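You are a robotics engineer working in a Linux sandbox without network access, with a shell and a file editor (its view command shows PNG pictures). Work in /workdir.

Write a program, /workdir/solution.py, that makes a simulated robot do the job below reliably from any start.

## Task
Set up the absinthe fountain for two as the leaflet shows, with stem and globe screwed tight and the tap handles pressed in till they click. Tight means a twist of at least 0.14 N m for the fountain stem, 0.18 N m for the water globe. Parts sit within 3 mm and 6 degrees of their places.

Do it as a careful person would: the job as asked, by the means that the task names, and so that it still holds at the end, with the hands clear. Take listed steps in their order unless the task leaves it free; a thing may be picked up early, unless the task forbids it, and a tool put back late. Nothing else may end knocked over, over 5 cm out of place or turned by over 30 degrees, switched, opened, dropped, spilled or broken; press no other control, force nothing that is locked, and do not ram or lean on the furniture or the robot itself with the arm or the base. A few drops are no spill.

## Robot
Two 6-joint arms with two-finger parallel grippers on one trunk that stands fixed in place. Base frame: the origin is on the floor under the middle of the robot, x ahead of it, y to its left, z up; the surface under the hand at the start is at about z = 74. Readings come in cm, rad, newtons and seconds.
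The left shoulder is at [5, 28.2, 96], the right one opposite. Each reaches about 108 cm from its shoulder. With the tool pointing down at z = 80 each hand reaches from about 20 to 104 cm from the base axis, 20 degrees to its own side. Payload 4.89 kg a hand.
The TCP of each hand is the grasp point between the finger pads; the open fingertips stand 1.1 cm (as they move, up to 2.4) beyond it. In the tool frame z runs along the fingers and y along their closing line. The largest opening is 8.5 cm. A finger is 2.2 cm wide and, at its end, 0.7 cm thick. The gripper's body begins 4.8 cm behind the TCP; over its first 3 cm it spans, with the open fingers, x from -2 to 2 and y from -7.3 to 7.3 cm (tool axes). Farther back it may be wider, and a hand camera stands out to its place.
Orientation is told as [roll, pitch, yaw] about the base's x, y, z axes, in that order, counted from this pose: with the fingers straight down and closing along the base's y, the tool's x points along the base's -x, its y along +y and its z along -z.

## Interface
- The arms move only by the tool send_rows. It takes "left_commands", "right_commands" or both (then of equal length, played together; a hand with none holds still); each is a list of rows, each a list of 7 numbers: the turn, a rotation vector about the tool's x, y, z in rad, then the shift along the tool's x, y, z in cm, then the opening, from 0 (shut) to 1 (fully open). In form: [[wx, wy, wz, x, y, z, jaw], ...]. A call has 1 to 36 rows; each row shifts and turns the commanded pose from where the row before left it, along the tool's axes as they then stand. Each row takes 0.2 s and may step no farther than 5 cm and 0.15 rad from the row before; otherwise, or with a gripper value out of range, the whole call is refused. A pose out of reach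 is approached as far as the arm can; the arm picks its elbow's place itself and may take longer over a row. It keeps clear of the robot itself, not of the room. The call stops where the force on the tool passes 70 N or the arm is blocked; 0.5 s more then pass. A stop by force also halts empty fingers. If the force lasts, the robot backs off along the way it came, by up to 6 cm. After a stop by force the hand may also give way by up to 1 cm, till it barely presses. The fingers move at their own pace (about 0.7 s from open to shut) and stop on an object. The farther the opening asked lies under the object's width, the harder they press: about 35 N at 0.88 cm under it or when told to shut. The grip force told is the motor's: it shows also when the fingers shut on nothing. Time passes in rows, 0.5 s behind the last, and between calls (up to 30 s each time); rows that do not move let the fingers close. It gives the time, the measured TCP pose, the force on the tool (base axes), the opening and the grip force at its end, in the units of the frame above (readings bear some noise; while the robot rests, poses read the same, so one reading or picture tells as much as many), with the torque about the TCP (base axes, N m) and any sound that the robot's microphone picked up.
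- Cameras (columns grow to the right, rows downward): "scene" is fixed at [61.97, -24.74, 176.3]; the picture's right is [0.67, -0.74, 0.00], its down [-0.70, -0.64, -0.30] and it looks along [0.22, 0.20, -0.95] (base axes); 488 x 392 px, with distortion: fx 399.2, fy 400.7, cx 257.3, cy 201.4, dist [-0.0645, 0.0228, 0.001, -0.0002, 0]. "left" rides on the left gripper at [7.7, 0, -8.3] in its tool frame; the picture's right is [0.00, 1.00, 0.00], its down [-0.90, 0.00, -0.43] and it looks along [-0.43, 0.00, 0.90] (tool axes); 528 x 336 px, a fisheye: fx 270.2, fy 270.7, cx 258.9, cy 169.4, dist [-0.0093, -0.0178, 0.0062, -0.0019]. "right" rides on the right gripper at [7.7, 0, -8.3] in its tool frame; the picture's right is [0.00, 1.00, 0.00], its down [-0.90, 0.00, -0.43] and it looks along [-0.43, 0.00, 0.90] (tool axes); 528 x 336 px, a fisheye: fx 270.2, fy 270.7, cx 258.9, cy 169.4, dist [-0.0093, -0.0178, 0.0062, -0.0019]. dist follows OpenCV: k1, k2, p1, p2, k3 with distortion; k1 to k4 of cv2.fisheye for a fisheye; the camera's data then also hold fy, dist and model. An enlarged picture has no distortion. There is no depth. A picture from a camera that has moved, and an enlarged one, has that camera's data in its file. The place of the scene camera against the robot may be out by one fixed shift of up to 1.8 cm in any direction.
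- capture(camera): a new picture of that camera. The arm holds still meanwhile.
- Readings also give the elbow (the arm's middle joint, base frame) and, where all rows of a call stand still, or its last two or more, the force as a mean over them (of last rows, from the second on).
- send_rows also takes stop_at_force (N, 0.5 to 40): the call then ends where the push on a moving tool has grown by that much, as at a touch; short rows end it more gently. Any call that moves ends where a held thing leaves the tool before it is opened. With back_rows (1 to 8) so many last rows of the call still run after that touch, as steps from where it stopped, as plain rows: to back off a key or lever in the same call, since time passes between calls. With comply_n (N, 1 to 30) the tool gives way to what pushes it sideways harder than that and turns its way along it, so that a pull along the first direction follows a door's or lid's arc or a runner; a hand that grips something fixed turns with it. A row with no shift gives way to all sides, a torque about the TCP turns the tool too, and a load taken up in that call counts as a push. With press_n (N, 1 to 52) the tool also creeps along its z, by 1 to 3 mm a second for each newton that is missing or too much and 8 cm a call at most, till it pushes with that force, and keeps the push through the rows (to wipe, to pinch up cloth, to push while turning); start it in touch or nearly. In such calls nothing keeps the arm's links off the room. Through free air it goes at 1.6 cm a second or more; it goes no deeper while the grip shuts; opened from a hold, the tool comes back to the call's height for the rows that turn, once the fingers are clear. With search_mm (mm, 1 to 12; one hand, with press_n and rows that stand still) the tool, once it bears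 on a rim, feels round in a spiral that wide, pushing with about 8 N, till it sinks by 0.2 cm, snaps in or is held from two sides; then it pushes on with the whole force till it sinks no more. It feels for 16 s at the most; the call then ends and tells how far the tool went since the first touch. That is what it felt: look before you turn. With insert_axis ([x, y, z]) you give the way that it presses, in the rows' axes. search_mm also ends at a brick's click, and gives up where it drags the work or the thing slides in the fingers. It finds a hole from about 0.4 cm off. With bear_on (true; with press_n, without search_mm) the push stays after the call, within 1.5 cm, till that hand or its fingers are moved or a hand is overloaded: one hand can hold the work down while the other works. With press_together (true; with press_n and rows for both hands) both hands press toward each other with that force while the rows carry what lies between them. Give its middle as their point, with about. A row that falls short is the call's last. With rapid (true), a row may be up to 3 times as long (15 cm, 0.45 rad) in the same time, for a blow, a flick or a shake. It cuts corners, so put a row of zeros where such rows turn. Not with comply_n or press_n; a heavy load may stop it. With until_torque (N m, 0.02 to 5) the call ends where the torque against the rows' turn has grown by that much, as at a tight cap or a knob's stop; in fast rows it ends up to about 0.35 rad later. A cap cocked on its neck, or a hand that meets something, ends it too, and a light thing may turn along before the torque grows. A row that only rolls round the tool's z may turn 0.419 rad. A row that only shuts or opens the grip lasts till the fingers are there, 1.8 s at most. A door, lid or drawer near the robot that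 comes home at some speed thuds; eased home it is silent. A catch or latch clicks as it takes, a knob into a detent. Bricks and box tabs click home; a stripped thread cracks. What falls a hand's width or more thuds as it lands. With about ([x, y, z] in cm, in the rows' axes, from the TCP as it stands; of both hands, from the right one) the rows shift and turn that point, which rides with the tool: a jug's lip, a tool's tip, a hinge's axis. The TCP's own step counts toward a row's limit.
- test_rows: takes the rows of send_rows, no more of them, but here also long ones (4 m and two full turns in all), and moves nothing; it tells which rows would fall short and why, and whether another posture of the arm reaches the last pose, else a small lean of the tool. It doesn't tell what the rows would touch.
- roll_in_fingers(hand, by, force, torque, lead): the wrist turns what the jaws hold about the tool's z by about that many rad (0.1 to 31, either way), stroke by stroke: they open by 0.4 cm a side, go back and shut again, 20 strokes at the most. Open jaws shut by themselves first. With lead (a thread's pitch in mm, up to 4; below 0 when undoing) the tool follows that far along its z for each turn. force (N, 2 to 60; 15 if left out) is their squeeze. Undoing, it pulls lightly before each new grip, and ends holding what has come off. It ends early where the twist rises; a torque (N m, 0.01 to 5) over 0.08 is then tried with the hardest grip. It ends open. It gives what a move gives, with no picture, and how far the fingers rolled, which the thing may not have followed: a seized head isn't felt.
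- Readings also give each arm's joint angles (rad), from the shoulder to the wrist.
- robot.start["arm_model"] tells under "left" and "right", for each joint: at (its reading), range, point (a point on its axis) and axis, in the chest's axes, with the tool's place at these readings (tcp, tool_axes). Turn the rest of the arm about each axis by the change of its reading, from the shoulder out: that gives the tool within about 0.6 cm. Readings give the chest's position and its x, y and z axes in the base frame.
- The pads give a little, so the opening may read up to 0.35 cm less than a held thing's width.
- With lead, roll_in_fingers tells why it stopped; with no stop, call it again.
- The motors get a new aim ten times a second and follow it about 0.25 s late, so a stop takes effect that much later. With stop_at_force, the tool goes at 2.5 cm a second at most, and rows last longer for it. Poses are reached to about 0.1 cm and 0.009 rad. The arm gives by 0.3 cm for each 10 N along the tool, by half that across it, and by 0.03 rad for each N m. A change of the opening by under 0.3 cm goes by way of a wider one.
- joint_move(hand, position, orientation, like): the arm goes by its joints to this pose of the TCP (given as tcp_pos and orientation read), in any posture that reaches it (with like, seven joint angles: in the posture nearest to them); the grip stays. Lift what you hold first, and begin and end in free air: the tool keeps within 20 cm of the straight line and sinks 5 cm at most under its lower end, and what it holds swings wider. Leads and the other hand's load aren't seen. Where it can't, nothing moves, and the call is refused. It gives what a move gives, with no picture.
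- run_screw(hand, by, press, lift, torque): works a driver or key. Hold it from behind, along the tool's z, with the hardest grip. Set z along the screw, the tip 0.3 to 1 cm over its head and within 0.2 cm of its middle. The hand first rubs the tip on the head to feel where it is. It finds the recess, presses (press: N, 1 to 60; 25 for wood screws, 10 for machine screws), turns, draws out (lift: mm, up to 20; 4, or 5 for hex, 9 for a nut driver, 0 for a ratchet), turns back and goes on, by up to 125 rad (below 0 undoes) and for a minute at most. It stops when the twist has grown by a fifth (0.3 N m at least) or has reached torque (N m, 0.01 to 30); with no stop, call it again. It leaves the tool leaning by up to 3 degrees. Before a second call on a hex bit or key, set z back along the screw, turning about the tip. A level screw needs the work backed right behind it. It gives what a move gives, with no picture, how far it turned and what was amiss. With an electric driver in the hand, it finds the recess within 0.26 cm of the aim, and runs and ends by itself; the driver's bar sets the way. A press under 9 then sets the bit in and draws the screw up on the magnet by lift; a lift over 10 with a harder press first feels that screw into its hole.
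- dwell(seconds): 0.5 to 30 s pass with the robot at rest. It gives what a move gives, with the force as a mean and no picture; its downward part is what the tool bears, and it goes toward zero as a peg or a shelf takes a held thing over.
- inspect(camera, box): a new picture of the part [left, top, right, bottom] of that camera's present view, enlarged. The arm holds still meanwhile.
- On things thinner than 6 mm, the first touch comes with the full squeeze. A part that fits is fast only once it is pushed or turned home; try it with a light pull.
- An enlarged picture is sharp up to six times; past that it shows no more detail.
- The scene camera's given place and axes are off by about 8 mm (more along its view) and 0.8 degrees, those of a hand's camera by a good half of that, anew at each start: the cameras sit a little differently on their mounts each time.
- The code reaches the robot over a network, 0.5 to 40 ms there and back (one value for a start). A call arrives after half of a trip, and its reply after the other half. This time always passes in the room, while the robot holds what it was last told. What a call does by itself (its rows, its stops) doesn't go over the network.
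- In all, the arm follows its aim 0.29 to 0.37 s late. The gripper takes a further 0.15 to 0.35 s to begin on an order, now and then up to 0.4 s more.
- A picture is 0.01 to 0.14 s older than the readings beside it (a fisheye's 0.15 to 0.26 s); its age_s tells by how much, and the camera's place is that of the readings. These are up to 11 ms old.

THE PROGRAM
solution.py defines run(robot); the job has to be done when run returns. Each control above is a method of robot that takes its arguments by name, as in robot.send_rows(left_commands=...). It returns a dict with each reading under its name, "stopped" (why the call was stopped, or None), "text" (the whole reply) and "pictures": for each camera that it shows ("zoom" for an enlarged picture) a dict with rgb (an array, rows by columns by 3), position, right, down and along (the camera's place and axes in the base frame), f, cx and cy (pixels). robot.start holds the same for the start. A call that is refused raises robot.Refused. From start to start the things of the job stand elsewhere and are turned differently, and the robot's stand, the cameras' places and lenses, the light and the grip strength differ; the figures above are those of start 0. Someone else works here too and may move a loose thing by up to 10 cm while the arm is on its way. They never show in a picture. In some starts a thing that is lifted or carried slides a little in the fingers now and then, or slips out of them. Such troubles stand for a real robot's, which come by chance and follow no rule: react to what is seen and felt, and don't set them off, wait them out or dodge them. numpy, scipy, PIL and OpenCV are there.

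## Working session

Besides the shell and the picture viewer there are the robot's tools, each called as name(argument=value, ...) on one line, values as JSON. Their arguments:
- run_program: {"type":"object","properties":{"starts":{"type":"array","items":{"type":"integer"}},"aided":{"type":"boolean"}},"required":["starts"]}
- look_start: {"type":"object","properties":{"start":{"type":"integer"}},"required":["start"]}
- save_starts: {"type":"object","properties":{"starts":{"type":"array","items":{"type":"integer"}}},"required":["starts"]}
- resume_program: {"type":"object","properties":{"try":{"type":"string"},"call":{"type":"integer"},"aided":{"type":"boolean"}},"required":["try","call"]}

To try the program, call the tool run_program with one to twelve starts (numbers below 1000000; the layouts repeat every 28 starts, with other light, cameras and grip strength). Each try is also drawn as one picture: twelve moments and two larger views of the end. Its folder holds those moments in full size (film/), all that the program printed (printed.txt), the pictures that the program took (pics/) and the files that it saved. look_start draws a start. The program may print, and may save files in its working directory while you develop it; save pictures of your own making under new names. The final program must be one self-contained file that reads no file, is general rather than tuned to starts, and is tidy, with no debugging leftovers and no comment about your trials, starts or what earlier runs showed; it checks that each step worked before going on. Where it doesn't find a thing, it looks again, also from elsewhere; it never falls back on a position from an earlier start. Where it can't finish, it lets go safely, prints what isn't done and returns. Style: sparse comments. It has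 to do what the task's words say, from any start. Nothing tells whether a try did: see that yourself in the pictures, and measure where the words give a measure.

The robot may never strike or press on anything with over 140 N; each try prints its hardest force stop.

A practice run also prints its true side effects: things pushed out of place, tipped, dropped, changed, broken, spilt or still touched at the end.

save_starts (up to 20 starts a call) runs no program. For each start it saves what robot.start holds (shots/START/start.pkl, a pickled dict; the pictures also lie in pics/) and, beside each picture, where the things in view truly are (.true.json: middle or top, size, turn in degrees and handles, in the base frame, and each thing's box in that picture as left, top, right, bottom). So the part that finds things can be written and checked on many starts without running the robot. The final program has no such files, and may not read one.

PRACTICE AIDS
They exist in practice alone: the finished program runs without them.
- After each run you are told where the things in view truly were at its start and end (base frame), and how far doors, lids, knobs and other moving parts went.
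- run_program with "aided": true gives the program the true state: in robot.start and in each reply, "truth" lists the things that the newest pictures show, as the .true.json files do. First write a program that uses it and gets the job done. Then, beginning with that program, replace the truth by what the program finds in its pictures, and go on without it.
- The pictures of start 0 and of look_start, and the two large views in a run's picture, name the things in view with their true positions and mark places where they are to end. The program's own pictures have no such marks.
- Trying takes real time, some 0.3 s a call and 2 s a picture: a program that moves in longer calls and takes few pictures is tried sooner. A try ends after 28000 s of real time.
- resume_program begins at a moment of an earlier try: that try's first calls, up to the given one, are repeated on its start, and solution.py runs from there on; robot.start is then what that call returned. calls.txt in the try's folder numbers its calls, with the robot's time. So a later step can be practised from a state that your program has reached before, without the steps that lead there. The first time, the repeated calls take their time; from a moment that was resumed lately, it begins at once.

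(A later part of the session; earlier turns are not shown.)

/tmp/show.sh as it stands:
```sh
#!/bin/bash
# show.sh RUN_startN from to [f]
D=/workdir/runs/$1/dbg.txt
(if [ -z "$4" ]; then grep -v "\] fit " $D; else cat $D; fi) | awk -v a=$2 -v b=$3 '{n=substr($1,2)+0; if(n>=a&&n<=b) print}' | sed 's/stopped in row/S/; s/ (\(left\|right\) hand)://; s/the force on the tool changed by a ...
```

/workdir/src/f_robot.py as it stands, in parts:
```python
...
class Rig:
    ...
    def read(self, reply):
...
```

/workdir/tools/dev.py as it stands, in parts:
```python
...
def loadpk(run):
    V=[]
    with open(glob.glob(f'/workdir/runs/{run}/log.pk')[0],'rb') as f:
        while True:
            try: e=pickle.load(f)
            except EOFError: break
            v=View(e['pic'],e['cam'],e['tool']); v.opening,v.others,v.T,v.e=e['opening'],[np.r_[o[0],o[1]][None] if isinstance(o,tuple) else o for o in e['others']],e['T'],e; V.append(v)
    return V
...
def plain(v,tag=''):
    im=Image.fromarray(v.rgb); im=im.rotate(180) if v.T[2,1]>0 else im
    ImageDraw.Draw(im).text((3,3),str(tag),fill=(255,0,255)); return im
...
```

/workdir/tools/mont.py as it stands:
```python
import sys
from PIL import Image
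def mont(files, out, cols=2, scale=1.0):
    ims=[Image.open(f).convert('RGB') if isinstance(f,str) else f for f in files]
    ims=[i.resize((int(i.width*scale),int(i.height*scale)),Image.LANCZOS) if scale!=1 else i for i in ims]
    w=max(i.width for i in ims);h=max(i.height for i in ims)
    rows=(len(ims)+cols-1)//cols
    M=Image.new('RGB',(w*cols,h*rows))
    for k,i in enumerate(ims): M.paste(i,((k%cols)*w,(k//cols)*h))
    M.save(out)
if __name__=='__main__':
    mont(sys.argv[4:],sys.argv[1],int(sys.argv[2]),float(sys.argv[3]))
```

```bash
cd /workdir && cat src/g_vision.py
```

```text
# ---------------------------------------------------------------- finding things and measuring their poses

def find_table(views):
    origin, side = vec(-30, -120), 240
    grid = np.dstack([*(np.indices((side, side)) + origin[:, None, None]), np.full((side, side), TABLE_Z)])
    blue, seen = np.zeros((2, side, side))
    for view in views:
        at, shows = view.pixels(view.project(grid))
        shows &= (grid - view.T[:3, 3]) @ view.T[:3, 2] > 5
        seen += shows
        blue += shows & view.layer(table_blue).ravel()[at]
    votes = np.where(blue > 0.3 * seen, 1, -0.3 * (seen > 0)).astype(np.float32)
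    best = -np.inf, None
    for yaw in np.radians(np.arange(-130, 50)):
        R, c = rot_z(yaw)[:2, :2], vec(side, side) / 2
        M = np.c_[R[::-1, ::-1], c - R[::-1, ::-1] @ c]
        upright = cv2.warpAffine(votes, M, (side, side), flags=cv2.INTER_LINEAR | cv2.WARP_INVERSE_MAP)
        score = cv2.GaussianBlur(cv2.blur(upright, tuple(int(n) + 1 for n in TABLE_SIZE[::-1])), (0, 0), 1)
        if score.max() > best[0]:
            p = R @ (np.unravel_index(score.argmax(), score.shape) - c) + c + origin
            best = score.max(), pose((*p, TABLE_Z), rot_z(yaw))
    return best[1] if best[0] > 0.35 else None


def resting(shape, tilt=(0, 0, 0), z=TABLE_Z):
    """The shape tilted and set down at height z, with its middle over the origin."""
    R = rot(tilt)
    return pose((*-(R @ shape.middle)[:2], z - (shape.skin @ R[2]).min()), R)


def sketch(shape, key):
    if key not in shape.sketches:
        azimuth, rise = key % 24 * math.pi / 12, (key // 24 - 5.5) * math.pi / 12
        P, D = shape.edges(shape.middle + 45 * (math.cos(rise) * heading(azimuth) + math.sin(rise) * UP))
        P, D = (P, D) if len(P) else (shape.middle[None], UP[None])
        pick = np.linspace(0, len(P) - 1, 56).astype(int)
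        shape.sketches[key] = np.stack([P[pick], P[pick] + 0.1 * D[pick]]).reshape(-1, 3).astype(np.float32)
    return shape.sketches[key]


def edge_score(views, shape, R, p, slop):
    """How well the pictures' edges agree with the shape at each of many poses."""
    total, count = np.zeros(len(p)), np.full(len(p), 30.0)
    for view in views:
        eye = np.einsum("nji,nj->ni", R, view.T[:3, 3] - p) - shape.middle
        rise = np.clip(np.arcsin(unit(eye)[:, 2]) * 12 / math.pi + 6, 0, 11).astype(int)
        keys, which = np.unique(np.round(np.arctan2(eye[:, 1], eye[:, 0]) * 12 / math.pi).astype(int) % 24 + 24 * rise,
                                return_inverse=True)
        sketches = np.array([sketch(shape, k) for k in keys])
        maps = view.layer(edge_maps, int(np.clip(round(slop * view.scale(p.mean(0))), 1, 12)))
        for k in range(0, len(p), 1500):
            part, C = slice(k, k + 1500), view.T[:3, :3]
            Q = sketches[which[part]] @ (R[part].transpose(0, 2, 1) @ C) + ((p[part] - view.T[:3, 3]) @ C)[:, None]
            uv, ahead = np.split(view.lens(Q), 2, 1)
            at, shows = view.pixels(uv)
            across = np.round(np.arctan2((uv - ahead)[..., 0], (ahead - uv)[..., 1]) * 8 / math.pi).astype(int) % 8
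            total[part] += (maps[at, across] * shows).sum(1)
            count[part] += shows.sum(1)
    return total / count / 70


def covered(views, P, slop):
    """Whether hardly any picture shows bare table through the points."""
    through, seen = np.zeros((2, len(P)), int)
    for view in views:
        at, shows = view.pixels(view.project(P))
        through += shows & view.layer(bare_table, 1 + int(slop * view.scale(P.mean(0))))[at]
        seen += shows
    return through <= 0.15 * seen


def well_seen(world, views, P):
    """Whether some picture shows the points steeply enough and with the table behind them."""
    seen = np.zeros(len(P), bool)
    for view in views:
        eye = view.T[:3, 3]
        behind = eye + (P - eye) * (eye[2] - TABLE_Z) / np.maximum(eye[2] - P[:, 2:], 0.1)
        seen |= view.pixels(view.project(P))[1] & (world.from_rim(behind) > 1.5) & (unit(eye - P)[:, 2] > 0.55)
    return seen


def candidates(world, views, kind, rest, cells, step, count, yaws=None):
    """The likeliest poses of a shape that rests over one of the cells, with their scores."""
    shape = SHAPES[kind]
    skin = apply(rest, shape.skin)
    upright = abs(rest[2, 2]) > 0.999
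    reach = np.hypot(skin[:, 0], skin[:, 1]).max()
    if yaws is None:
        span = 2 * math.pi / (max(shape.turns, 1) if upright else 1)
        yaws = [0.0] if upright and not shape.turns else np.arange(0, span, min(1.2 * step / reach, 0.4))
    outer = skin[spread(skin, 12)]
    probes, slop = (apply(rest, shape.core), 0.8 + step / 2) if shape.core else (outer, 0.4 * step)
    anchors = cells + UP * min(apply(rest, shape.middle)[2], skin[:, 2].min() + 2.5)
    cells = cells[covered(views, anchors, 1.5 if shape.core else step) & well_seen(world, views, anchors)]
    turns = np.array([rot_z(a) for a in yaws])
    cell, turn = (a.ravel() for a in np.indices((len(cells), len(yaws))))
    misses = np.zeros(len(cell))
    for k, point in enumerate(probes):
        if len(cell):
            misses = misses + ~covered(views, cells[cell] + (turns @ point)[turn], slop)
            keep = misses <= 0.15 * k + 0.5
            cell, turn, misses = cell[keep], turn[keep], misses[keep]
    for point in [*outer, apply(rest, shape.middle)]:
        if len(cell):
            P = cells[cell] + (turns @ point)[turn]
            keep = world.distance(P, np.full(len(P), 0.1), floor=False) > -0.1 - step / 2
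            keep &= world.from_rim(P) > (-0.4 if world.one("base") else -3)
            cell, turn = cell[keep], turn[keep]
    if not len(cell):
        return []
    p, R = cells[cell], turns[turn]
    origin, R = p + R @ rest[:3, 3], R @ rest[:3, :3]
    score = edge_score(views, shape, R, origin, 0.6 * step)
    found = []
    while len(found) < count and score.max() > 0.1:
        k = score.argmax()
        found.append((score[k], pose(origin[k], R[k])))
        alike = np.einsum("nij,ij->n", R, R[k]) > (1 if shape.turns < 2 and len(yaws) > 1 else -9)
        score[(np.linalg.norm(p - p[k], axis=1) < 0.4 * reach + 2 * step) & alike] = 0
    return found


def spread(P, count):
    """The numbers of some points that lie far apart."""
    chosen, far = [], np.linalg.norm(P - P.mean(0), axis=1)
    for _ in range(count):
        chosen.append(far.argmax())
        gap = np.linalg.norm(P - P[chosen[-1]], axis=1)
        far = np.minimum(far, gap) if len(chosen) > 1 else gap
    return chosen


def table_cells(world, step, centre=None, reach=0.0):
    """A grid over the part of the table that is not behind the leaflet."""
    P = apply(world.table, np.mgrid[-35:35:step, -53:53:step, 0:1].reshape(3, -1).T) * [1, 1, 0]
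    keep = world.from_rim(P) > 0.5
    if centre is not None:
        keep &= np.linalg.norm(P[:, :2] - centre[:2], axis=1) < reach
    for leaflet in world.all("leaflet"):
        Q = apply(inv(leaflet.T), P)
        keep &= (Q[:, 1] < -0.5) | (np.abs(Q[:, 0]) > 22 + 0.15 * Q[:, 1])
    return P[keep]


def outline(world, view, thing):
    """The thing's edge points that this picture shows, in the thing's frame."""
    eye = view.T[:3, 3]
    step = max(0.5 * thing.shape.step, 3 / view.scale(thing.middle()))
    P, D = thing.shape.edges(apply(inv(thing.T), eye), step)
    W = apply(thing.T, P)
    shows = view.pixels(view.project(W), np.linalg.norm(W - eye, axis=1))[1] & ((W - eye) @ view.T[:3, 2] > 1)
    P, D, W = P[shows], D[shows], W[shows]
    way = unit(eye - thing.middle())
    for blocker in world.things:
        ahead = (blocker.middle() - thing.middle()) @ way
        aside = norm(blocker.middle() - thing.middle() - max(ahead, 0) * way)
        if blocker is not thing and aside < blocker.shape.radius + thing.shape.radius and len(W):
            ways = np.arange(max(0.25, ahead - blocker.shape.radius - thing.shape.radius),
                             ahead + blocker.shape.radius + thing.shape.radius, 0.25 + 0.03 * blocker.shape.radius)
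            probes = (W[:, None] + unit(eye - W)[:, None] * ways[:, None]).reshape(-1, 3)
            shows = (blocker.distance(probes, 0.05).reshape(len(W), -1) > 0).all(1)
            P, D, W = P[shows], D[shows], W[shows]
    return P, D


def match_edges(view, P, D, width):
    """For edge points: the way to the picture's edge in cm, how sure that is, and its gradient by the point."""
    Q = (P - view.T[:3, 3]) @ view.T[:3, :3]
    uv = view.lens(Q)
    J = np.stack([view.lens(Q + 0.01 * e) - uv for e in np.eye(3)], -1) / 0.01
    t = np.einsum("nij,nj->ni", J, D @ view.T[:3, :3])
    scale = view.scale(P.mean(0))
    facing = np.linalg.norm(t, axis=1) > 0.15 * scale
    t = unit(t + 1e-9)
    n = t[:, ::-1] * [1, -1]
    sigma = max(width * scale, 1.0)
    blur = 0.8 * 2 ** int(np.clip(math.log2(sigma / 2.2), 0, 3))
    half = math.ceil(2.5 * sigma / blur) + 2
    offsets, sides = np.arange(-half, half + 1) * blur, vec(-2, 0, 2) * blur
    at = uv[:, None, None] + t[:, None, None] * sides[:, None, None] + n[:, None, None] * offsets[:, None]
    at = at.reshape(len(P), -1, 2).astype(np.float32)
    L = cv2.remap(view.layer(smooth, blur), at, None, cv2.INTER_LINEAR, borderMode=cv2.BORDER_REPLICATE)
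    L = L.reshape(len(P), 3, -1, 3) / LEVELS
    across = np.linalg.norm((L[:, :, 2:] - L[:, :, :-2]).mean(1), axis=-1) / 3.46
    lengthwise = np.linalg.norm(L[:, 2, 1:-1] - L[:, 0, 1:-1], axis=-1) / 6.93
    a, b, c = across[:, :-2], across[:, 1:-1], across[:, 2:]
    d = offsets[2:-2] + blur * 0.5 * (a - c) / np.minimum(a - 2 * b + c, -1e-6)
    clear = np.maximum(b - 1.5 * lengthwise[:, 1:-1] - 0.006, 0) * ((b >= a) & (b >= c))
    clear = clear / (clear + 0.025)
    k = np.arange(len(P)), (clear * np.exp(-0.5 * np.minimum((d / sigma) ** 2, 50))).argmax(1)
    sure = clear[k] * facing * view.pixels(uv, np.linalg.norm(Q, axis=1))[1]
    return np.where(sure > 0, d[k], 0) / scale, sure, np.einsum("ni,nij->nj", n, J) / scale, Q, sigma / scale


def narrowing(widest, finest=0.035):
    return [*np.geomspace(widest, finest, 2 + int(2.2 * math.log(widest / finest))), finest]


def edge_terms(view, thing, edges, width):
    """Weighted misses of a thing's edges, with their gradients by the camera's and the thing's small moves."""
    P = apply(thing.T, edges[0])
    miss, sure, g, Q, width = match_edges(view, P, edges[1] @ thing.T[:3, :3].T, width)
    noise = math.hypot(0.6 * width, 0.0015 * norm(thing.middle() - view.T[:3, 3]))
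    weight = np.sqrt(sure / (1 + (miss / (1.2 * width)) ** 2) * min(1, 30 / len(P)))[:, None] / noise
    support = (sure * np.exp(-0.5 * (miss / (1.5 * width)) ** 2)).sum()
    return weight[:, 0] * miss, -weight * np.c_[g, np.cross(Q, g)], weight * (g @ view.T[:3, :3].T), P, support


def fit(world, views, thing, freedom, widest, frame=None):
    """Moves the thing onto its edges. freedom: how far it may shift and turn along and about the frame's axes.
    Returns the share of its edges that the pictures bear out."""
    frame = pose(thing.middle()) if frame is None else frame
    start, x, share = thing.T, np.zeros(6), 0.0
    for k, width in enumerate(narrowing(widest)):
        if k in (0, 3):
            seen = [(view, edges) for view in views for edges in [outline(world, view, thing)] if len(edges[0]) > 5]
        A = np.diag(1 / np.square(freedom))
        b, support, count = -A @ x, 0.0, 10
        for view, edges in seen:
            miss, _, g, P, borne = edge_terms(view, thing, edges, width)
            J = np.c_[g @ frame[:3, :3], np.cross(P - frame[:3, 3], g) @ frame[:3, :3]]
            A, b, support, count = A + J.T @ J, b + J.T @ miss, support + borne, count + len(P)
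        x, share = x + np.linalg.solve(A, b), support / count
        thing.T = frame @ pose(x[:3], rot(x[3:])) @ inv(frame) @ start
    return share


def measure(world, views, thing, freedom, frame=None, widest=0.3, swings=()):
    """Like fit, but where the match is poor it also starts from poses round the expected one.
    swings: turns about the frame's y to start from as well."""
    frame = pose(thing.middle()) if frame is None else frame
    strides = np.where(freedom > [0.25] * 3 + [0.1] * 3, [2 * widest] * 3 + [0.2] * 3, 0)
    if thing.shape.turns == 0 and tilt_of(inv(frame) @ thing.T) < 0.2:
        strides[5] = 0
    axes = np.diag(strides)[strides > 0]
    diagonals = [a + sign * b for a, b in itertools.combinations(axes[:2], 2) for sign in (1, -1)]
    swings = np.outer(swings, np.eye(6)[4])
    start, best = thing.T, (0.0, 0.0, thing.T)
    for x in [np.zeros(6), *[sign * x for x in [*axes, *diagonals, *swings] for sign in (1, -1)]]:
        thing.T = frame @ pose(x[:3], rot(x[3:])) @ inv(frame) @ start
        share = fit(world, views, thing, freedom, widest, frame)
        if share > FAINT and share - 0.07 * x.any() > best[0]:
            best = share - 0.07 * x.any(), share, thing.T
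        if share > PLAIN:
            break
    thing.T = best[2]
    return best[1]


def register(world, view, thing):
    """Shifts the picture's camera till the thing shows just where it is taken to be."""
    T = thing.T
    if fit(world, [view], thing, vec(0.15, 0.15, 0.15, 1e-4, 1e-4, 1e-4), 0.1) > FAINT:
        view.T = T @ inv(thing.T) @ view.T
    thing.T = T


FAINT, CLEAR, PLAIN = 0.23, 0.31, 0.5
FLAT, LYING = vec(3, 3, 0.02, 0.002, 0.002, 0.5), vec(3, 3, 0.1, 0.03, 0.03, 0.5)
LEANING = vec(1, 1, 1, 0.4, 0.4, 0.4)


def leaning(world, views, guess):
    """The best match near a guess among poses of any tilt and height, with its score."""
    rng, shape, count = np.random.default_rng(0), guess.shape, 6000
    R, middle = guess.T[None, :3, :3], guess.middle()[None]
    outer, floors = shape.skin[spread(shape.skin, 14)] - shape.middle, [t for t in world.things if t.kind in FLOORS]
    for reach in (1.0, 0.5, 0.25):
        k = rng.integers(len(R), size=count)
        R = Rotation.from_rotvec(rng.normal(0, 2.2 * reach ** 1.5 / shape.radius, (count, 3))).as_matrix() @ R[k]
        middle = middle[k] + rng.normal(0, 0.6 * reach, (count, 3))
        P = (middle[:, None] + outer @ R.transpose(0, 2, 1)).reshape(-1, 3)
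        depth = -world.but(floor=TABLE_Z).distance(P, np.zeros(len(P)), floors).reshape(count, -1).min(1)
        sunk = depth > 0.3 * reach
        score = edge_score(views, shape, R, middle - R @ shape.middle, 0.4 * reach) - sunk
        best = np.argsort(-score)[:60]
        R, middle = R[best], middle[best]
    things = [Thing(guess.kind, pose(middle[k] - R[k] @ shape.middle, R[k])) for k in range(0, 12, 3)]
    scores = [0.65 * fit(world, views, thing, LEANING, 0.25) + 0.35 * score.max() - 0.05 for thing in things]
    return max(scores), things[np.argmax(scores)]


def calibrate(world, views, things, widest):
    """Fits the hand cameras' mounts, the scene camera's pose and the things' places to each other."""
    cameras = sorted({view.camera for view in views})
    spans = [vec(1.5, 1.5, 1.5, 0.02, 0.02, 0.02) if c == "scene" else vec(0.6, 0.6, 0.8, 0.012, 0.012, 0.012)
             for c in cameras]
    freedom = np.concatenate(spans + [FLAT] * len(things))
    x, starts = np.zeros(len(freedom)), [thing.T for thing in things]
    for k, view in enumerate(next(v for v in views if v.camera == c) for c in cameras):
        D = inv(view.told) @ view.T if view.tool is None else inv(MOUNT) @ world.arms[view.camera].mount
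        x[6 * k:6 * k + 6] = *D[:3, 3], *rotvec(D[:3, :3])
    for k, width in enumerate(np.repeat(narrowing(widest), 2)):
        if k in (0, 6):
            seen = [(view, j, edges) for view in views for j, thing in enumerate(things)
                    for edges in [outline(world, view, thing)] if len(edges[0]) > 5]
        A = np.diag(1 / freedom ** 2)
        b = -A @ x
        for view, j, edges in seen:
            miss, by_camera, g, P, _ = edge_terms(view, things[j], edges, width)
            J = np.c_[by_camera, g, np.cross(P - things[j].T[:3, 3], g)]
            columns = np.r_[6 * cameras.index(view.camera) + np.arange(6), 6 * (len(cameras) + j) + np.arange(6)]
            A[np.ix_(columns, columns)] += J.T @ J
            b[columns] += J.T @ miss
        x = x + np.linalg.solve(A, b)
        moves = [pose(part[:3], rot(part[3:])) for part in x.reshape(-1, 6)]
        for view in views:
            D = moves[cameras.index(view.camera)]
            if view.tool is None:
                view.T = view.told @ D
            else:
                world.arms[view.camera].mount = MOUNT @ D
                view.T = view.tool @ MOUNT @ D
        for thing, T, D in zip(things, starts, moves[len(cameras):]):
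            thing.T = pose(T[:3, 3] + D[:3, 3], D[:3, :3] @ T[:3, :3])
```

```bash
cd /workdir && cat src/d_shapes.py; /tmp/show.sh 017_start8 588 602
```

```text
# ---------------------------------------------------------------- shapes

def polygon_distance(P, corners):
    ex, ey = (np.vstack([corners[1:], corners[:1]]) - corners).T[..., None].astype(np.float32)
    dx, dy = (P[:, k].astype(np.float32) - corners[:, k, None].astype(np.float32) for k in (0, 1))
    t = ((dx * ex + dy * ey) / (ex * ex + ey * ey)).clip(0, 1)
    d = np.sqrt(((dx - t * ex) ** 2 + (dy - t * ey) ** 2).min(0))
    crossed = ((dy < 0) != (dy < ey)) & ((dx * ey < dy * ex) == (ey > 0))
    return np.where(np.logical_xor.reduce(crossed), -d, d)


def along(path, step):
    """Evenly spread points on a polyline, with its directions there."""
    path = np.asarray(path, float)
    e = np.diff(path, axis=0)
    s = np.r_[0, np.cumsum(np.linalg.norm(e, axis=1))]
    n = max(1, round(s[-1] / step))
    at = (np.arange(n) + 0.5) * s[-1] / n
    k = np.searchsorted(s, at) - 1
    return path[k] + unit(e[k]) * (at - s[k])[:, None], unit(e[k])


def ring(r, z, step, x=0.0):
    a = np.linspace(0, 2 * math.pi, max(8, round(2 * math.pi * r / step)), endpoint=False)
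    return np.c_[x + r * np.cos(a), r * np.sin(a), z + 0 * a], np.c_[-np.sin(a), np.cos(a), 0 * a]


def loop(corners, z):
    return [(x, y, z) for x, y in [*corners, corners[0]]]


def rectangle(x0, x1, y0, y1):
    return [(x0, y0), (x1, y0), (x1, y1), (x0, y1)]


def mirrored(half):
    return [(x, -y) for x, y in half] + half[::-1]


class Lathe:
    """A profile of (radius, height) turned about z. rings: its sharp edges and markings."""

    def __init__(self, profile, rings=(), at=None):
        self.profile, self.rings = np.array(profile, float), rings
        self.at = np.eye(4) if at is None else at
        self.section = np.vstack([self.profile, self.profile[::-1] * [-1, 1]])
        r, (z0, z1) = self.profile[:, 0].max(), self.profile[[0, -1], 1]
        self.box = vec((-r, -r, z0), (r, r, z1))

    def distance(self, P):
        return polygon_distance(np.c_[np.hypot(P[:, 0], P[:, 1]), P[:, 2]], self.section)

    def skin(self, step):
        rz = np.vstack([along(self.profile, step)[0], self.profile[[0, self.profile[:, 0].argmax(), -1]]])
        return np.vstack([ring(r, z, step)[0] for r, z in rz])

    def edges(self, eye, step):
        out = [ring(r, z, step) for r, z in self.rings]
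        rz, d = along(self.profile, step)
        with np.errstate(divide="ignore", invalid="ignore"):
            c = (d[:, 1] * rz[:, 0] - d[:, 0] * (rz[:, 1] - eye[2])) / (d[:, 1] * math.hypot(eye[0], eye[1]))
        keep = np.abs(c) < 0.97
        for sign in (1, -1):
            a = math.atan2(eye[1], eye[0]) + sign * np.arccos(c[keep])
            out.append(tuple(np.c_[v[keep, 0] * np.cos(a), v[keep, 0] * np.sin(a), v[keep, 1]] for v in (rz, d)))
        return out


class Prism:
    """An outline drawn up along z."""

    def __init__(self, corners, z0, z1, at=None, edged=True):
        self.corners, self.z0, self.z1, self.edged = np.array(corners, float), z0, z1, edged
        self.at = np.eye(4) if at is None else at
        self.box = vec((*self.corners.min(0), z0), (*self.corners.max(0), z1))

    def distance(self, P):
        flat, high = polygon_distance(P, self.corners), np.maximum(self.z0 - P[:, 2], P[:, 2] - self.z1)
        return np.hypot(np.maximum(flat, 0), np.maximum(high, 0)) + np.minimum(np.maximum(flat, high), 0)

    def skin(self, step):
        levels = (self.z0, self.z1) if self.z1 - self.z0 > 0.3 else (self.z0,)
        return np.vstack([part for z in levels for part in (along(loop(self.corners, z), step)[0],
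                                                           loop(self.corners, z))])

    def edges(self, eye, step):
        if not self.edged:
            return []
        if self.z1 - self.z0 < 0.15:
            return [along(loop(self.corners, (self.z0 + self.z1) / 2), step)]
        out = [along(loop(self.corners, z), step) for z in (self.z0, self.z1)]
        if len(self.corners) == 4:
            out += [along([(x, y, self.z0), (x, y, self.z1)], step) for x, y in self.corners]
        return out


class Shape:
    """Solids and drawn lines. turns: how many turns about z look alike (0: all); core: where it plainly shows."""

    def __init__(self, solids, lines=(), turns=1, step=0.5, core=None):
        self.solids, self.lines, self.turns, self.step, self.core = solids, lines, turns, step, core
        self.skins = [apply(s.at, s.skin(2.5 * step)) for s in solids]
        self.skin = np.vstack(self.skins)
        self.box = vec(self.skin.min(0), self.skin.max(0))
        self.middle = self.box.mean(0)
        self.radius = np.linalg.norm(self.skin - self.middle, axis=1).max()
        self.sketches = {}

    def distance(self, P, limit):
        """Signed distance from the surface; beyond limit only a lower bound."""
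        best = np.full(len(P), np.inf)
        for s in self.solids:
            Q = s.at[:3, :3].T @ P.T - s.at[:3, :3].T @ s.at[:3, 3:]
            d = np.maximum(s.box[0, :, None] - Q, Q - s.box[1, :, None]).max(0)
            near = d < limit
            if near.any():
                d[near] = s.distance(Q[:, near].T)
            best = np.minimum(best, d)
        return best

    def edges(self, eye, step=None):
        """Points and directions of the edges and outlines that show from eye, in the shape's frame."""
        step = step or self.step
        parts = [along(line, step) for line in self.lines]
        for s in self.solids:
            parts += [(apply(s.at, p), d @ s.at[:3, :3].T) for p, d in s.edges(apply(inv(s.at), eye), step)]
        P, D = np.vstack([p for p, _ in parts]), np.vstack([d for _, d in parts])
        ways = np.geomspace(0.12, min(2 * self.radius, 16), 14)
        probes = P[:, None] + unit(eye - P)[:, None] * ways[:, None]
        seen = (self.distance(probes.reshape(-1, 3), 0.01).reshape(len(P), -1) > -0.025).all(1)
        return P[seen], D[seen]


def rod(r, x0, x1, z):
    return Lathe([(r, x0), (r, x1)], at=pose((0, 0, z), rot([0, math.pi / 2, 0])))


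def block(length, width, height, **more):
    return Shape([Prism(rectangle(-length / 2, length / 2, -width / 2, width / 2), 0, height)], **more)


def quarter(x, y, r, start):
    return [(x + r * math.cos(a), y + r * math.sin(a)) for a in np.linspace(start, start - math.pi / 2, 5)]


TABLE_Z = 74.0
COASTER_X, COASTER_Z, HUB_Z, HUB_STUD = 9.7, 1.82, 4.0, 1.2
STEM_Z, STEM_STUD = 15.1, 3.2
BAR_Z, SOCKET_X, PIN = 2.2, 6.4, 1.6
GLOBE_Z, BASKET_DEPTH, BASKET_Z, LID_PLUG = 13.5, 3.05, 3.9, 0.6
GLASS_Z, SPOON_Z, SPOON_OFFSET, SUGAR = 10.6, 0.2, 2.65, 1.6

SHAPES = {
    "table": Shape([
        Prism([(35, -53), (35, 53), (-35, 53), *quarter(-24, -42, 11, -math.pi / 2)[::-1]], -0.05, 0.05),
    ], step=3),
    "base": Shape([
        Prism(mirrored(quarter(-11.8, 2.8, 2.7, math.pi) + quarter(9.5, 0.5, 5, math.pi / 2)), 0, 1.8),
        Lathe([(3.4, 1.8), (3.4, 2.18), (1.58, 3), (1.2, HUB_Z)], [(3.4, 2.18), (1.58, 3), (1.2, HUB_Z)]),
        Lathe([(0.37, HUB_Z), (0.37, HUB_Z + HUB_STUD)]),
        *[Lathe([(2.9, 1.8), (2.9, COASTER_Z)], [(2.9, COASTER_Z)], pose((x, 0, 0))) for x in (-COASTER_X, COASTER_X)],
    ], step=0.7),
    "stem": Shape([
        Lathe([(1.2, 0), (1.2, 1.4), (0.8, 2.2), (1.28, 5.1), (0.8, 9.3), (0.8, 10.2), (1.17, 10.8), (1.17, STEM_Z)],
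              [(1.2, 0), (1.17, STEM_Z)]),
        Lathe([(0.37, STEM_Z), (0.37, STEM_Z + STEM_STUD)], [(0.3, STEM_Z + STEM_STUD)]),
    ], turns=0, step=0.4),
    "bar": Shape([
        Lathe([(1.8, 0), (1.8, BAR_Z)], [(1.8, 0), (1.8, BAR_Z), (0.46, BAR_Z)]),
        *[Lathe([(1, 0), (1, BAR_Z)], [(1, 0), (1, BAR_Z), (0.66, BAR_Z)], pose((x, 0, 0)))
          for x in (-SOCKET_X, SOCKET_X)],
        rod(0.49, -5.6, 5.6, 1.32), rod(0.36, 7.4, 9.5, 1.33), rod(0.36, -9.5, -7.4, 1.33),
        *[Lathe([(0.36, 0), (0.36, 1.2)], at=pose((x, 0, 0))) for x in (-COASTER_X, COASTER_X)],
    ], turns=2, step=0.4),
    "handle": Shape([
        Lathe([(0.46, 0), (0.55, 0.15), (0.55, PIN)], [(0.46, 0)]),
        Lathe([(0.85, PIN), (0.85, 1.9), (0.4, 2.1)], [(0.85, PIN), (0.85, 1.9)]),
        Prism(rectangle(-1.27, 1.27, -0.3, 0.3), 2.1, 3.77),
    ], turns=2, step=0.22),
    "globe": Shape([
        Lathe([(1.7, 0), (1.7, 1.75)], [(1.7, 0)]),
        Lathe([(1.7, 1.8), (3.57, 2.68), (4.1, 3.25), (4.65, 4.2), (5.07, 5.6), (5.1, 6.8), (4.85, 8.8), (4.1, 10),
               (2.8, 11.3), (2.8, 11.7)], [(5.08, 5.62), (5.12, 6.18)]),
        Lathe([(2.93, 11.7), (2.93, 13.42), (2.8, GLOBE_Z)], [(2.93, 11.7), (2.93, 13.42), (2.6, GLOBE_Z)]),
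    ], turns=0, step=0.6, core=[(0, 0, 0.7), (2.8, 0, 12.5), (-2.8, 0, 12.5), (0, 2.8, 12.5), (0, -2.8, 12.5)]),
    "basket": Shape([
        Lathe([(2.45, 0), (2.45, BASKET_DEPTH)], [(2.45, 0)]),
        Lathe([(2.9, BASKET_DEPTH), (2.9, BASKET_Z)], [(2.9, BASKET_DEPTH), (2.9, BASKET_Z), (2.15, BASKET_Z)]),
    ], turns=0),
    "lid": Shape([
        Lathe([(2.1, 0), (2.1, LID_PLUG)]),
        Lathe([(2.9, LID_PLUG), (2.9, 0.9), (1, 1.9), (0.5, 2), (0.5, 2.4), (0.9, 2.7), (0.9, 3.6), (0.5, 4)],
              [(2.9, LID_PLUG), (2.9, 0.9), (0.9, 2.7), (0.9, 3.6), (0.5, 4)]),
    ], turns=0, step=0.4),
    "glass": Shape([
        Lathe([(2.55, 0), (2.55, 0.3), (0.76, 0.95), (0.69, 1.85), (0.9, 2.5), (1.75, 3.55), (1.88, 4), (2.25, 7.2),
               (2.9, GLASS_Z)], [(2.55, 0), (2.9, GLASS_Z - 0.05)]),
    ], turns=0, core=[(0, 0, 2.5), (0, 0, 4), (2.4, 0, 9), (-2.4, 0, 9), (0, 2.4, 9), (0, -2.4, 9)]),
    "spoon": Shape([
        Prism(mirrored([(-6.95, 1), (-6.75, 1.45), (-6.25, 1.7), (-0.5, 1.7), (1, 0.58), (1.01, 0.39), (6.6, 0.63),
                        (6.96, 0.3)]), 0, SPOON_Z),
    ], [loop(rectangle(x, x + 1.2, y - 0.15, y + 0.15), SPOON_Z)
        for x, ys in ((-4.62, (-0.8, 0, 0.8)), (-2.82, (-0.8, 0, 0.8)), (-1.12, (-0.4, 0.4))) for y in ys], step=0.45),
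    "sugar": block(SUGAR, SUGAR, SUGAR, turns=4, step=0.25),
    "board": Shape([Prism(rectangle(-10.5, 10.5, -5, 5), 0, 1.2)]
                   + [Lathe([(0.33, 1.2), (0.33, 2.2)], at=pose((x, 0, 0))) for x in (-6.5, 5)], step=1),
    "drying block": block(10.4, 4.8, 2, turns=2, step=0.7),
    "spoon rest": Shape([Prism(rectangle(x - 0.5, x + 0.5, -5.5, 5.5), 0, 1.2) for x in (-3.75, 3.75)]
                        + [Prism(rectangle(-3.25, 3.25, -1.3, 1.3), 0, 0.5)], turns=2, step=0.7),
    "leaflet": Shape([
        Prism([(0, 0), (19.3, 0), (16, 26.5), (15.3, 26.5)], -21.4, 21.4, pose(R=vec((0, 0, 1), (1, 0, 0), (0, 1, 0))),
              edged=False),
    ], [[(-21, 0, 0), (21, 0, 0), (21, 15.3, 26.5), (-21, 15.3, 26.5), (-21, 0, 0)]], step=1.5,
        core=[(x, 0.577 * z, z) for z in (1, 9) for x in (-20, 20, 0, -10, 10)]),
}
[588 1306s] < CHECK handle seen True done False miss [-0.01 -0.01 -0.02] [1.0 -0.2 7.4]
[589 1311s] . r 11 [40.87 -23.46 123.83] F [-0.5 0.1 -0.2] T [0.0 0.01 0.01] w 8.45 0.1 
[590 1315s] . l 14 [40.87 23.51 124.02] F [-0.2 0.5 -0.0] T [-0.02 -0.02 -0.03] w 8.46 0.0 
[590 1315s] > mend
[590 1315s] PLAN handle left pitch 22 hold 0 False at [64.6 -10.2 95.5] wall 1831 cpu 258
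[591 1320s] . l 19 [61.42 -10.93 105.06] F [0.0 -0.3 0.0] T [-0.04 0.03 -0.03] w 2.36 0.0 
[593 1324s] . l 16 f4 [63.83 -10.53 98.82] F [-0.1 -0.2 0.1] T [0.01 0.01 -0.02] w 2.36 0.1 
[594 1325s] . l 3 [63.86 -10.42 98.52] F [-0.2 0.0 0.2] T [0.0 -0.02 -0.03] w 2.36 0.1 
[595 1326s] . l 1 [63.85 -10.42 98.53] F [0.0 0.1 -0.2] T [-0.02 -0.01 0.01] w 0.61 23.3 
[596 1328s] . l 16 t0.12 [63.86 -10.35 98.52] F [0.0 0.4 0.1] T [-0.02 -0.03 0.01] w 0.61 23.5 S 4 the torque grew by the amount asked; 
[596 1328s] > watch
[597 1333s] . r 20 [76.27 -21.62 108.92] F [0.0 -0.2 0.2] T [-0.03 0.01 -0.01] w 8.45 0.0 
[597 1333s] < watch True
[597 1333s] > press
[598 1334s] . l 1 [63.86 -10.34 98.52] F [-0.0 -0.0 -0.1] T [0.03 0.02 0.02] w 2.38 0.0 
[598 1334s] > let_go
[599 1338s] . l 16 f2.5 [61.21 -10.77 104.94] F [0.0 0.2 0.0] T [0.01 -0.01 0.03] w 2.38 0.1 
[599 1338s] > check
[601 1338s] < CHECK handle seen True done False miss [0.01 0.01 -0.05] [0.4 0.5 6.9]
[602 1343s] . l 19 [40.96 23.44 123.9] F [-0.2 0.2 -0.2] T [-0.01 0.02 0.0] w 2.38 0.2 
```

```bash
cd /workdir && cat tools/dev.py | head -80; cat src/c_cam.py
```

```text
import pickle,sys,glob,json
from PIL import Image,ImageDraw
sys.path.insert(0,'/workdir/tools')
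from mont import mont
for _f in sorted(glob.glob('/workdir/src/*.py')): exec(compile(open(_f).read(),_f,'exec'))
np.set_printoptions(precision=3,suppress=True,linewidth=160)
def loadlog(run):
    L=pickle.load(open(f'/workdir/runs/{run}/log.pkl','rb'))
    return [View(e['pic'],e['cam'],e['tool']) for e in L]
def rectify(v,origin,ex,ey,xr,yr,res,grid=1.0):
    xs=np.arange(xr[0],xr[1],res); ys=np.arange(yr[1],yr[0],-res)
    P=np.array(origin)+xs[None,:,None]*np.array(ex)+ys[:,None,None]*np.array(ey)
    uv=v.project(P).astype(np.float32)
    im=Image.fromarray(cv2.remap(v.rgb,uv[...,0],uv[...,1],cv2.INTER_CUBIC))
    d=ImageDraw.Draw(im,'RGBA')
    if grid:
        for x in np.arange(math.ceil(xr[0]/grid)*grid,xr[1],grid):
            px=(x-xr[0])/res; d.line([px,0,px,im.height],fill=(255,0,255,70)); d.text((px+2,2),f'{x:g}',fill=(255,0,0))
        for y in np.arange(math.ceil(yr[0]/grid)*grid,yr[1],grid):
            py=(yr[1]-y)/res; d.line([0,py,im.width,py],fill=(255,0,255,70)); d.text((2,py-10),f'{y:g}',fill=(255,0,0))
    return im
def side(v,foot,xr,yr,res,grid=0.5):
    d=np.array(foot)-v.T[:3,3]; d[2]=0; d=unit(d)
    return rectify(v,foot,np.cross(d,UP),UP,xr,yr,res,grid)
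import time
KIND={'fountain base':'base','fountain stem':'stem','tap crossbar':'bar','tap handle':'handle','water globe':'globe','ice basket':'basket','fountain lid':'lid','absinthe glass':'glass','slotted spoon':'spoon','sugar cube':'sugar','peg board':'board','drying block':'drying block','spoon rest':'spoon rest','leaflet':'leaflet'}
def overlay(world,v,things=None,scale=1,flip=True,crop=None):
    im=Image.fromarray(v.rgb).resize((int(v.size[0]*scale),int(v.size[1]*scale)),Image.BICUBIC); d=ImageDraw.Draw(im)
    for t in (world.things if things is None else things):
        P,_=outline(world,v,t)
        for u in (v.project(apply(t.T,P))+0.5)*scale: d.rectangle([u[0]-.5,u[1]-.5,u[0]+.5,u[1]+.5],fill=(255,0,255))
    if crop is not None:
        uv=(v.project(apply(crop.T,crop.shape.skin))+.5)*scale; c=(uv.min(0)+uv.max(0))/2; h=0.62*np.ptp(uv,axis=0).max()
        im=im.crop([*(c-h),*(c+h)]).resize((400,400),Image.BICUBIC)
    return im.rotate(180) if flip and v.T[2,1]>0 else im
def err(s,t):
    from truth import things
    c=[u for u in things(s) if KIND[u['name']]==t.kind]
    if not c: return None
    u=min(c,key=lambda u:norm(u['centre']-t.middle()))
    dy=math.degrees(wrap(yaw_of(t.T)-rad(u['yaw']),2*math.pi/t.shape.turns)) if t.shape.turns else 0
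    return np.r_[t.middle()-u['centre'],dy]
def loadpk(run):
    V=[]
    with open(glob.glob(f'/workdir/runs/{run}/log.pk')[0],'rb') as f:
        while True:
            try: e=pickle.load(f)
            except EOFError: break
            v=View(e['pic'],e['cam'],e['tool']); v.opening,v.others,v.T,v.e=e['opening'],[np.r_[o[0],o[1]][None] if isinstance(o,tuple) else o for o in e['others']],e['T'],e; V.append(v)
    return V
def world_of(v):
    w=World(); w.table=v.e['table']; w.things=[Thing(k,T) for k,T in v.e['things']]; return w
def plain(v,tag=''):
    im=Image.fromarray(v.rgb); im=im.rotate(180) if v.T[2,1]>0 else im
    ImageDraw.Draw(im).text((3,3),str(tag),fill=(255,0,255)); return im
def entry(run,call):
    with open(f'/workdir/runs/{run}/log.pk','rb') as f:
        while True:
            e=pickle.load(f)
            if e['call']>=call: return e
def world_at(run,call):
    e=entry(run,call); w=World(); w.table=e['table']; w.things=[Thing(k,T) for k,T in e['things']]
    for h,a in w.arms.items(): a.T=a.aim=home(h)
    return w
def why(w,hand,T,opening,near,skip=()):
    q=joints_for(hand,T); Tt,arm=arm_at(hand,q); b=gripper_balls(opening)
    P=np.vstack([apply(T,b[:,:3]),arm[0]]); r=np.r_[b[:,3]+np.where(np.arange(len(b))<PAD_BALLS,.05,.2),ARM_RADII+1]; out=[]
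    for t in w.things:
        if t in skip: continue
        d=t.distance(P,r+3)-r
        if t in near: d=d*np.where(np.arange(len(d))<PAD_BALLS,20,2)
        out.append((round(float(d.min()),1),t.kind,int(d.argmin())))
    d=(P[:,2]-74-r)*np.where(np.arange(len(r))<PAD_BALLS,20,2); out.append((round(float(d.min()),1),'table',int(d.argmin())))
    out.append((round(float(w.slack(hand,q,opening,skip,near=near)[0]),1),'~all',-1))
    return min(out)
def explain(w,t,T=None,rise=LIFT):
    T=t.T if T is None else T; S=Stances(w,t,T,rise); old,t.T=t.T,T; near=w.touching(t); print(t.kind,t.middle().round(1),'axis',T[:3,2].round(2),'ok',np.isfinite(S.score).sum((1,2)))
    for hand in HANDS:
        line=''
        for gi,(hold,G,_) in enumerate(S.grips):


# ---------------------------------------------------------------- cameras

MOUNT = pose((7.7, 0, -8.35), rot([-0.3487, -0.3492, 1.5424]))
LEVELS = 10000
FLOORS = ("base", "board")


class View:
    """A picture with its lens and the camera's pose (x right, y down, z along)."""

    def __init__(self, picture, camera, tool=None):
        self.rgb = np.ascontiguousarray(picture["rgb"])
        self.camera, self.tool, self.opening = camera, tool, FULL_OPENING
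        self.f = vec(picture["f"], picture.get("fy") or picture["f"])
        self.c = vec(picture["cx"], picture["cy"]) - 0.5
        self.model = picture.get("model")
        self.dist = picture.get("dist")
        axes = np.column_stack([picture["right"], picture["down"], picture["along"]])
        self.told = pose(picture["position"], Rotation.from_matrix(axes).as_matrix())
        self.T = self.told
        self.size = vec(self.rgb.shape[1], self.rgb.shape[0])
        self.others, self.layers, self.hidden = [], {}, None

    def lens(self, Q):
        if self.model == "fisheye":
            r = np.maximum(np.hypot(Q[..., 0], Q[..., 1]), 1e-9)
            t = np.arctan2(r, Q[..., 2])
            t2 = np.minimum(t * t, 1.7)
            k = self.dist
            xy = Q[..., :2] * (t * (1 + t2 * (k[0] + t2 * (k[1] + t2 * (k[2] + t2 * k[3])))) / r)[..., None]
        else:
            xy = Q[..., :2] / np.maximum(Q[..., 2:], 1e-3)
            if self.model == "radial":
                k1, k2, p1, p2, k3 = self.dist
                x, y = xy[..., 0], xy[..., 1]
                r2 = np.minimum(x * x + y * y, 1.0)
                g = 1 + r2 * (k1 + r2 * (k2 + r2 * k3))
                xy = np.stack([x * g + 2 * p1 * x * y + p2 * (r2 + 2 * x * x),
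                               y * g + 2 * p2 * x * y + p1 * (r2 + 2 * y * y)], -1)
        return xy * self.f + self.c

    def project(self, P, T=None):
        T = self.T if T is None else T
        return self.lens((np.asarray(P, float) - T[:3, 3]) @ T[:3, :3])

    def rays(self, uv):
        uv = np.asarray(uv, float)
        guess = (uv - self.c) / self.f
        for _ in range(8):
            if self.model == "fisheye":
                t = np.maximum(np.linalg.norm(guess, axis=-1, keepdims=True), 1e-9)
                Q = np.concatenate([guess / t * np.sin(t), np.cos(t)], -1)
            else:
                Q = np.concatenate([guess, np.ones_like(guess[..., :1])], -1)
            guess = guess + (uv - self.lens(Q)) / self.f
        return unit(Q) @ self.T[:3, :3].T

    def on_plane(self, uv, z):
        d = self.rays(uv)
        return self.T[:3, 3] + d * ((z - self.T[2, 3]) / np.minimum(d[..., 2:], -1e-6))

    def inside(self, uv, margin=0):
        return ((uv >= margin) & (uv <= self.size - 1 - margin)).all(-1)

    def scale(self, P):
        """Pixels to the cm at a point."""
        return self.f[0] / norm(P - self.T[:3, 3])

    def layer(self, make, *args):
        if (make, args) not in self.layers:
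            self.layers[make, args] = make(self, *args)
        return self.layers[make, args]

    def pixels(self, uv, depth=250):
        """Flat pixel numbers, and whether the room shows there up to that depth."""
        u, v = (np.clip(uv[..., k] + 0.5, 0, self.size[k] - 1).astype(np.int32) for k in (0, 1))
        at = v * self.rgb.shape[1] + u
        return at, self.sight().ravel()[at] >= np.minimum(depth, 250)

    def sight(self):
        return self.layer(open_sight) if self.hidden is None else self.hidden

    def without(self, things):
        """The same picture, in which nothing is looked for where these things show, but on the faces of floors."""
        mask, eye = np.zeros(self.rgb.shape[:2], np.uint8), self.T[:3, 3]
        for thing in things:
            skins = thing.shape.skins
            if thing.kind in FLOORS:
                P, D = thing.shape.edges(apply(inv(thing.T), eye), 1.0)
                skins = [skin for skin in skins[1:] if np.ptp(skin[:, 2]) > 0.3] + [*np.stack([P - D / 2, P + D / 2], 1)]
            for P in (apply(thing.T, skin) for skin in skins):
                P = P[unit(P - eye) @ self.T[:3, 2] > 0.3]
                if len(P):
                    cv2.fillConvexPoly(mask, cv2.convexHull(self.project(P).round().astype(np.int32)), 1)
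        view = copy.copy(self)
        view.hidden = np.minimum(self.layer(open_sight), 255 - 50 * cv2.dilate(mask, np.ones((3, 3), np.uint8)))
        view.layers = {key: layer for key, layer in self.layers.items() if key[0] is not edge_maps}
        return view


def open_sight(view):
    """For each pixel: how far the sight goes before it meets the robot itself."""
    free = np.full(view.rgb.shape[:2], 255, np.uint8)
    eye, around = view.T[:3, 3], ring(1, 0, 0.4)[0] @ view.T[:3, :3].T
    parts = [(norm(balls[:, :3].mean(0) - eye) - 0.5, balls) for balls in view.others]
    if view.tool is not None:
        parts += [(0, balls) for balls in gripper_parts(view.tool, view.opening)[:-7]]
    for depth, balls in sorted(parts, key=lambda part: -part[0]):
        if (unit(balls[:, :3] - eye) @ view.T[:3, 2]).min() > 0.3:
            rim = view.project((balls[:, None, :3] + balls[:, 3, None, None] * around).reshape(-1, 3))
            cv2.fillConvexPoly(free, cv2.convexHull(rim.round().astype(np.int32)), int(depth))
    if view.model == "fisheye":
        y, x = np.indices(free.shape)
        free[np.hypot(x - view.c[0], y - view.c[1]) > view.f[0]] = 0
    free[:2] = free[-2:] = free[:, :2] = free[:, -2:] = 0
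    return free


def smooth(view, blur):
    """The logarithm of the colours, in steps of 1 / LEVELS."""
    return (LEVELS * cv2.GaussianBlur(np.log(view.rgb.astype(np.float32) + 25), (0, 0), blur)).astype(np.uint16)


def table_blue(view):
    L = smooth(view, 1.0) / LEVELS
    blue = L[..., 2] - L[..., 0]
    return (blue > 0.14) & (L[..., 1] - L[..., 0] < 0.62 * blue)


def slopes(view):
    """Strength and direction of the edges."""
    L = smooth(view, 1.0).astype(np.float32) / LEVELS
    gx, gy = cv2.Sobel(L, -1, 1, 0) / 8, cv2.Sobel(L, -1, 0, 1) / 8
    c, s = (gx * gx - gy * gy).mean(2), 2 * (gx * gy).mean(2)
    return np.array([np.hypot(c, s) ** 0.5, np.arctan2(s, c) / 2], np.float16)


def edge_maps(view, slop):
    """For eight directions: how clearly such an edge passes within slop pixels, less the clutter there."""
    strength, angle = view.layer(slopes).astype(np.float32)
    y, x = np.indices(strength.shape, np.float32)
    dx, dy = np.cos(angle), np.sin(angle)
    beside = np.maximum(*(cv2.remap(strength, x + k * dx, y + k * dy, cv2.INTER_LINEAR) for k in (-1, 1)))
    crest = np.clip((strength - 0.008) / 0.04, 0, 1) * (strength >= 0.97 * beside) * (view.sight() > 250)
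    disc = cv2.getStructuringElement(cv2.MORPH_ELLIPSE, (2 * slop + 1,) * 2)
    maps = np.stack([cv2.GaussianBlur(cv2.dilate(crest * np.maximum(np.cos(2 * angle - k * math.pi / 4), 0) ** 2, disc),
                                      (0, 0), 0.5 + 0.3 * slop) for k in range(8)], -1)
    return (100 * (maps - 0.6 * maps.mean(-1, keepdims=True))).astype(np.int8).reshape(-1, 8)


def bare_table(view, slop):
    """Pixels that plainly show the table, and nothing else within slop pixels."""
    bare = view.layer(table_blue) & (view.layer(slopes)[0] < 0.035)
    return cv2.erode(bare.astype(np.uint8), np.ones((2 * slop + 1,) * 2, np.uint8)).astype(bool).ravel()
```

```bash
cd /workdir && export OMP_NUM_THREADS=1 && cat > /tmp/h1.py <<'E'
exec(open('/workdir/tools/dev.py').read())
V=loadpk('017_start8')
ims=[plain(V[i],i) for i in (71,72,73,74,75,76,77)]
W=sum(i.width for i in ims[:4]); 
mont(ims,'/workdir/view/h1.png',4) if False else None
o=Image.new('RGB',(528*3,336*3))
for k,i in enumerate(ims): o.paste(i.resize((528,336)) if i.size!=(528,336) else i,(528*(k%3),336*(k//3))); print(i.size)
o.save('/workdir/view/h1.png')
E
timeout 100 python3 /tmp/h1.py
```

```text
(528, 528)
(528, 528)
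(528, 528)
(528, 528)
(528, 528)
(528, 528)
(528, 528)
```

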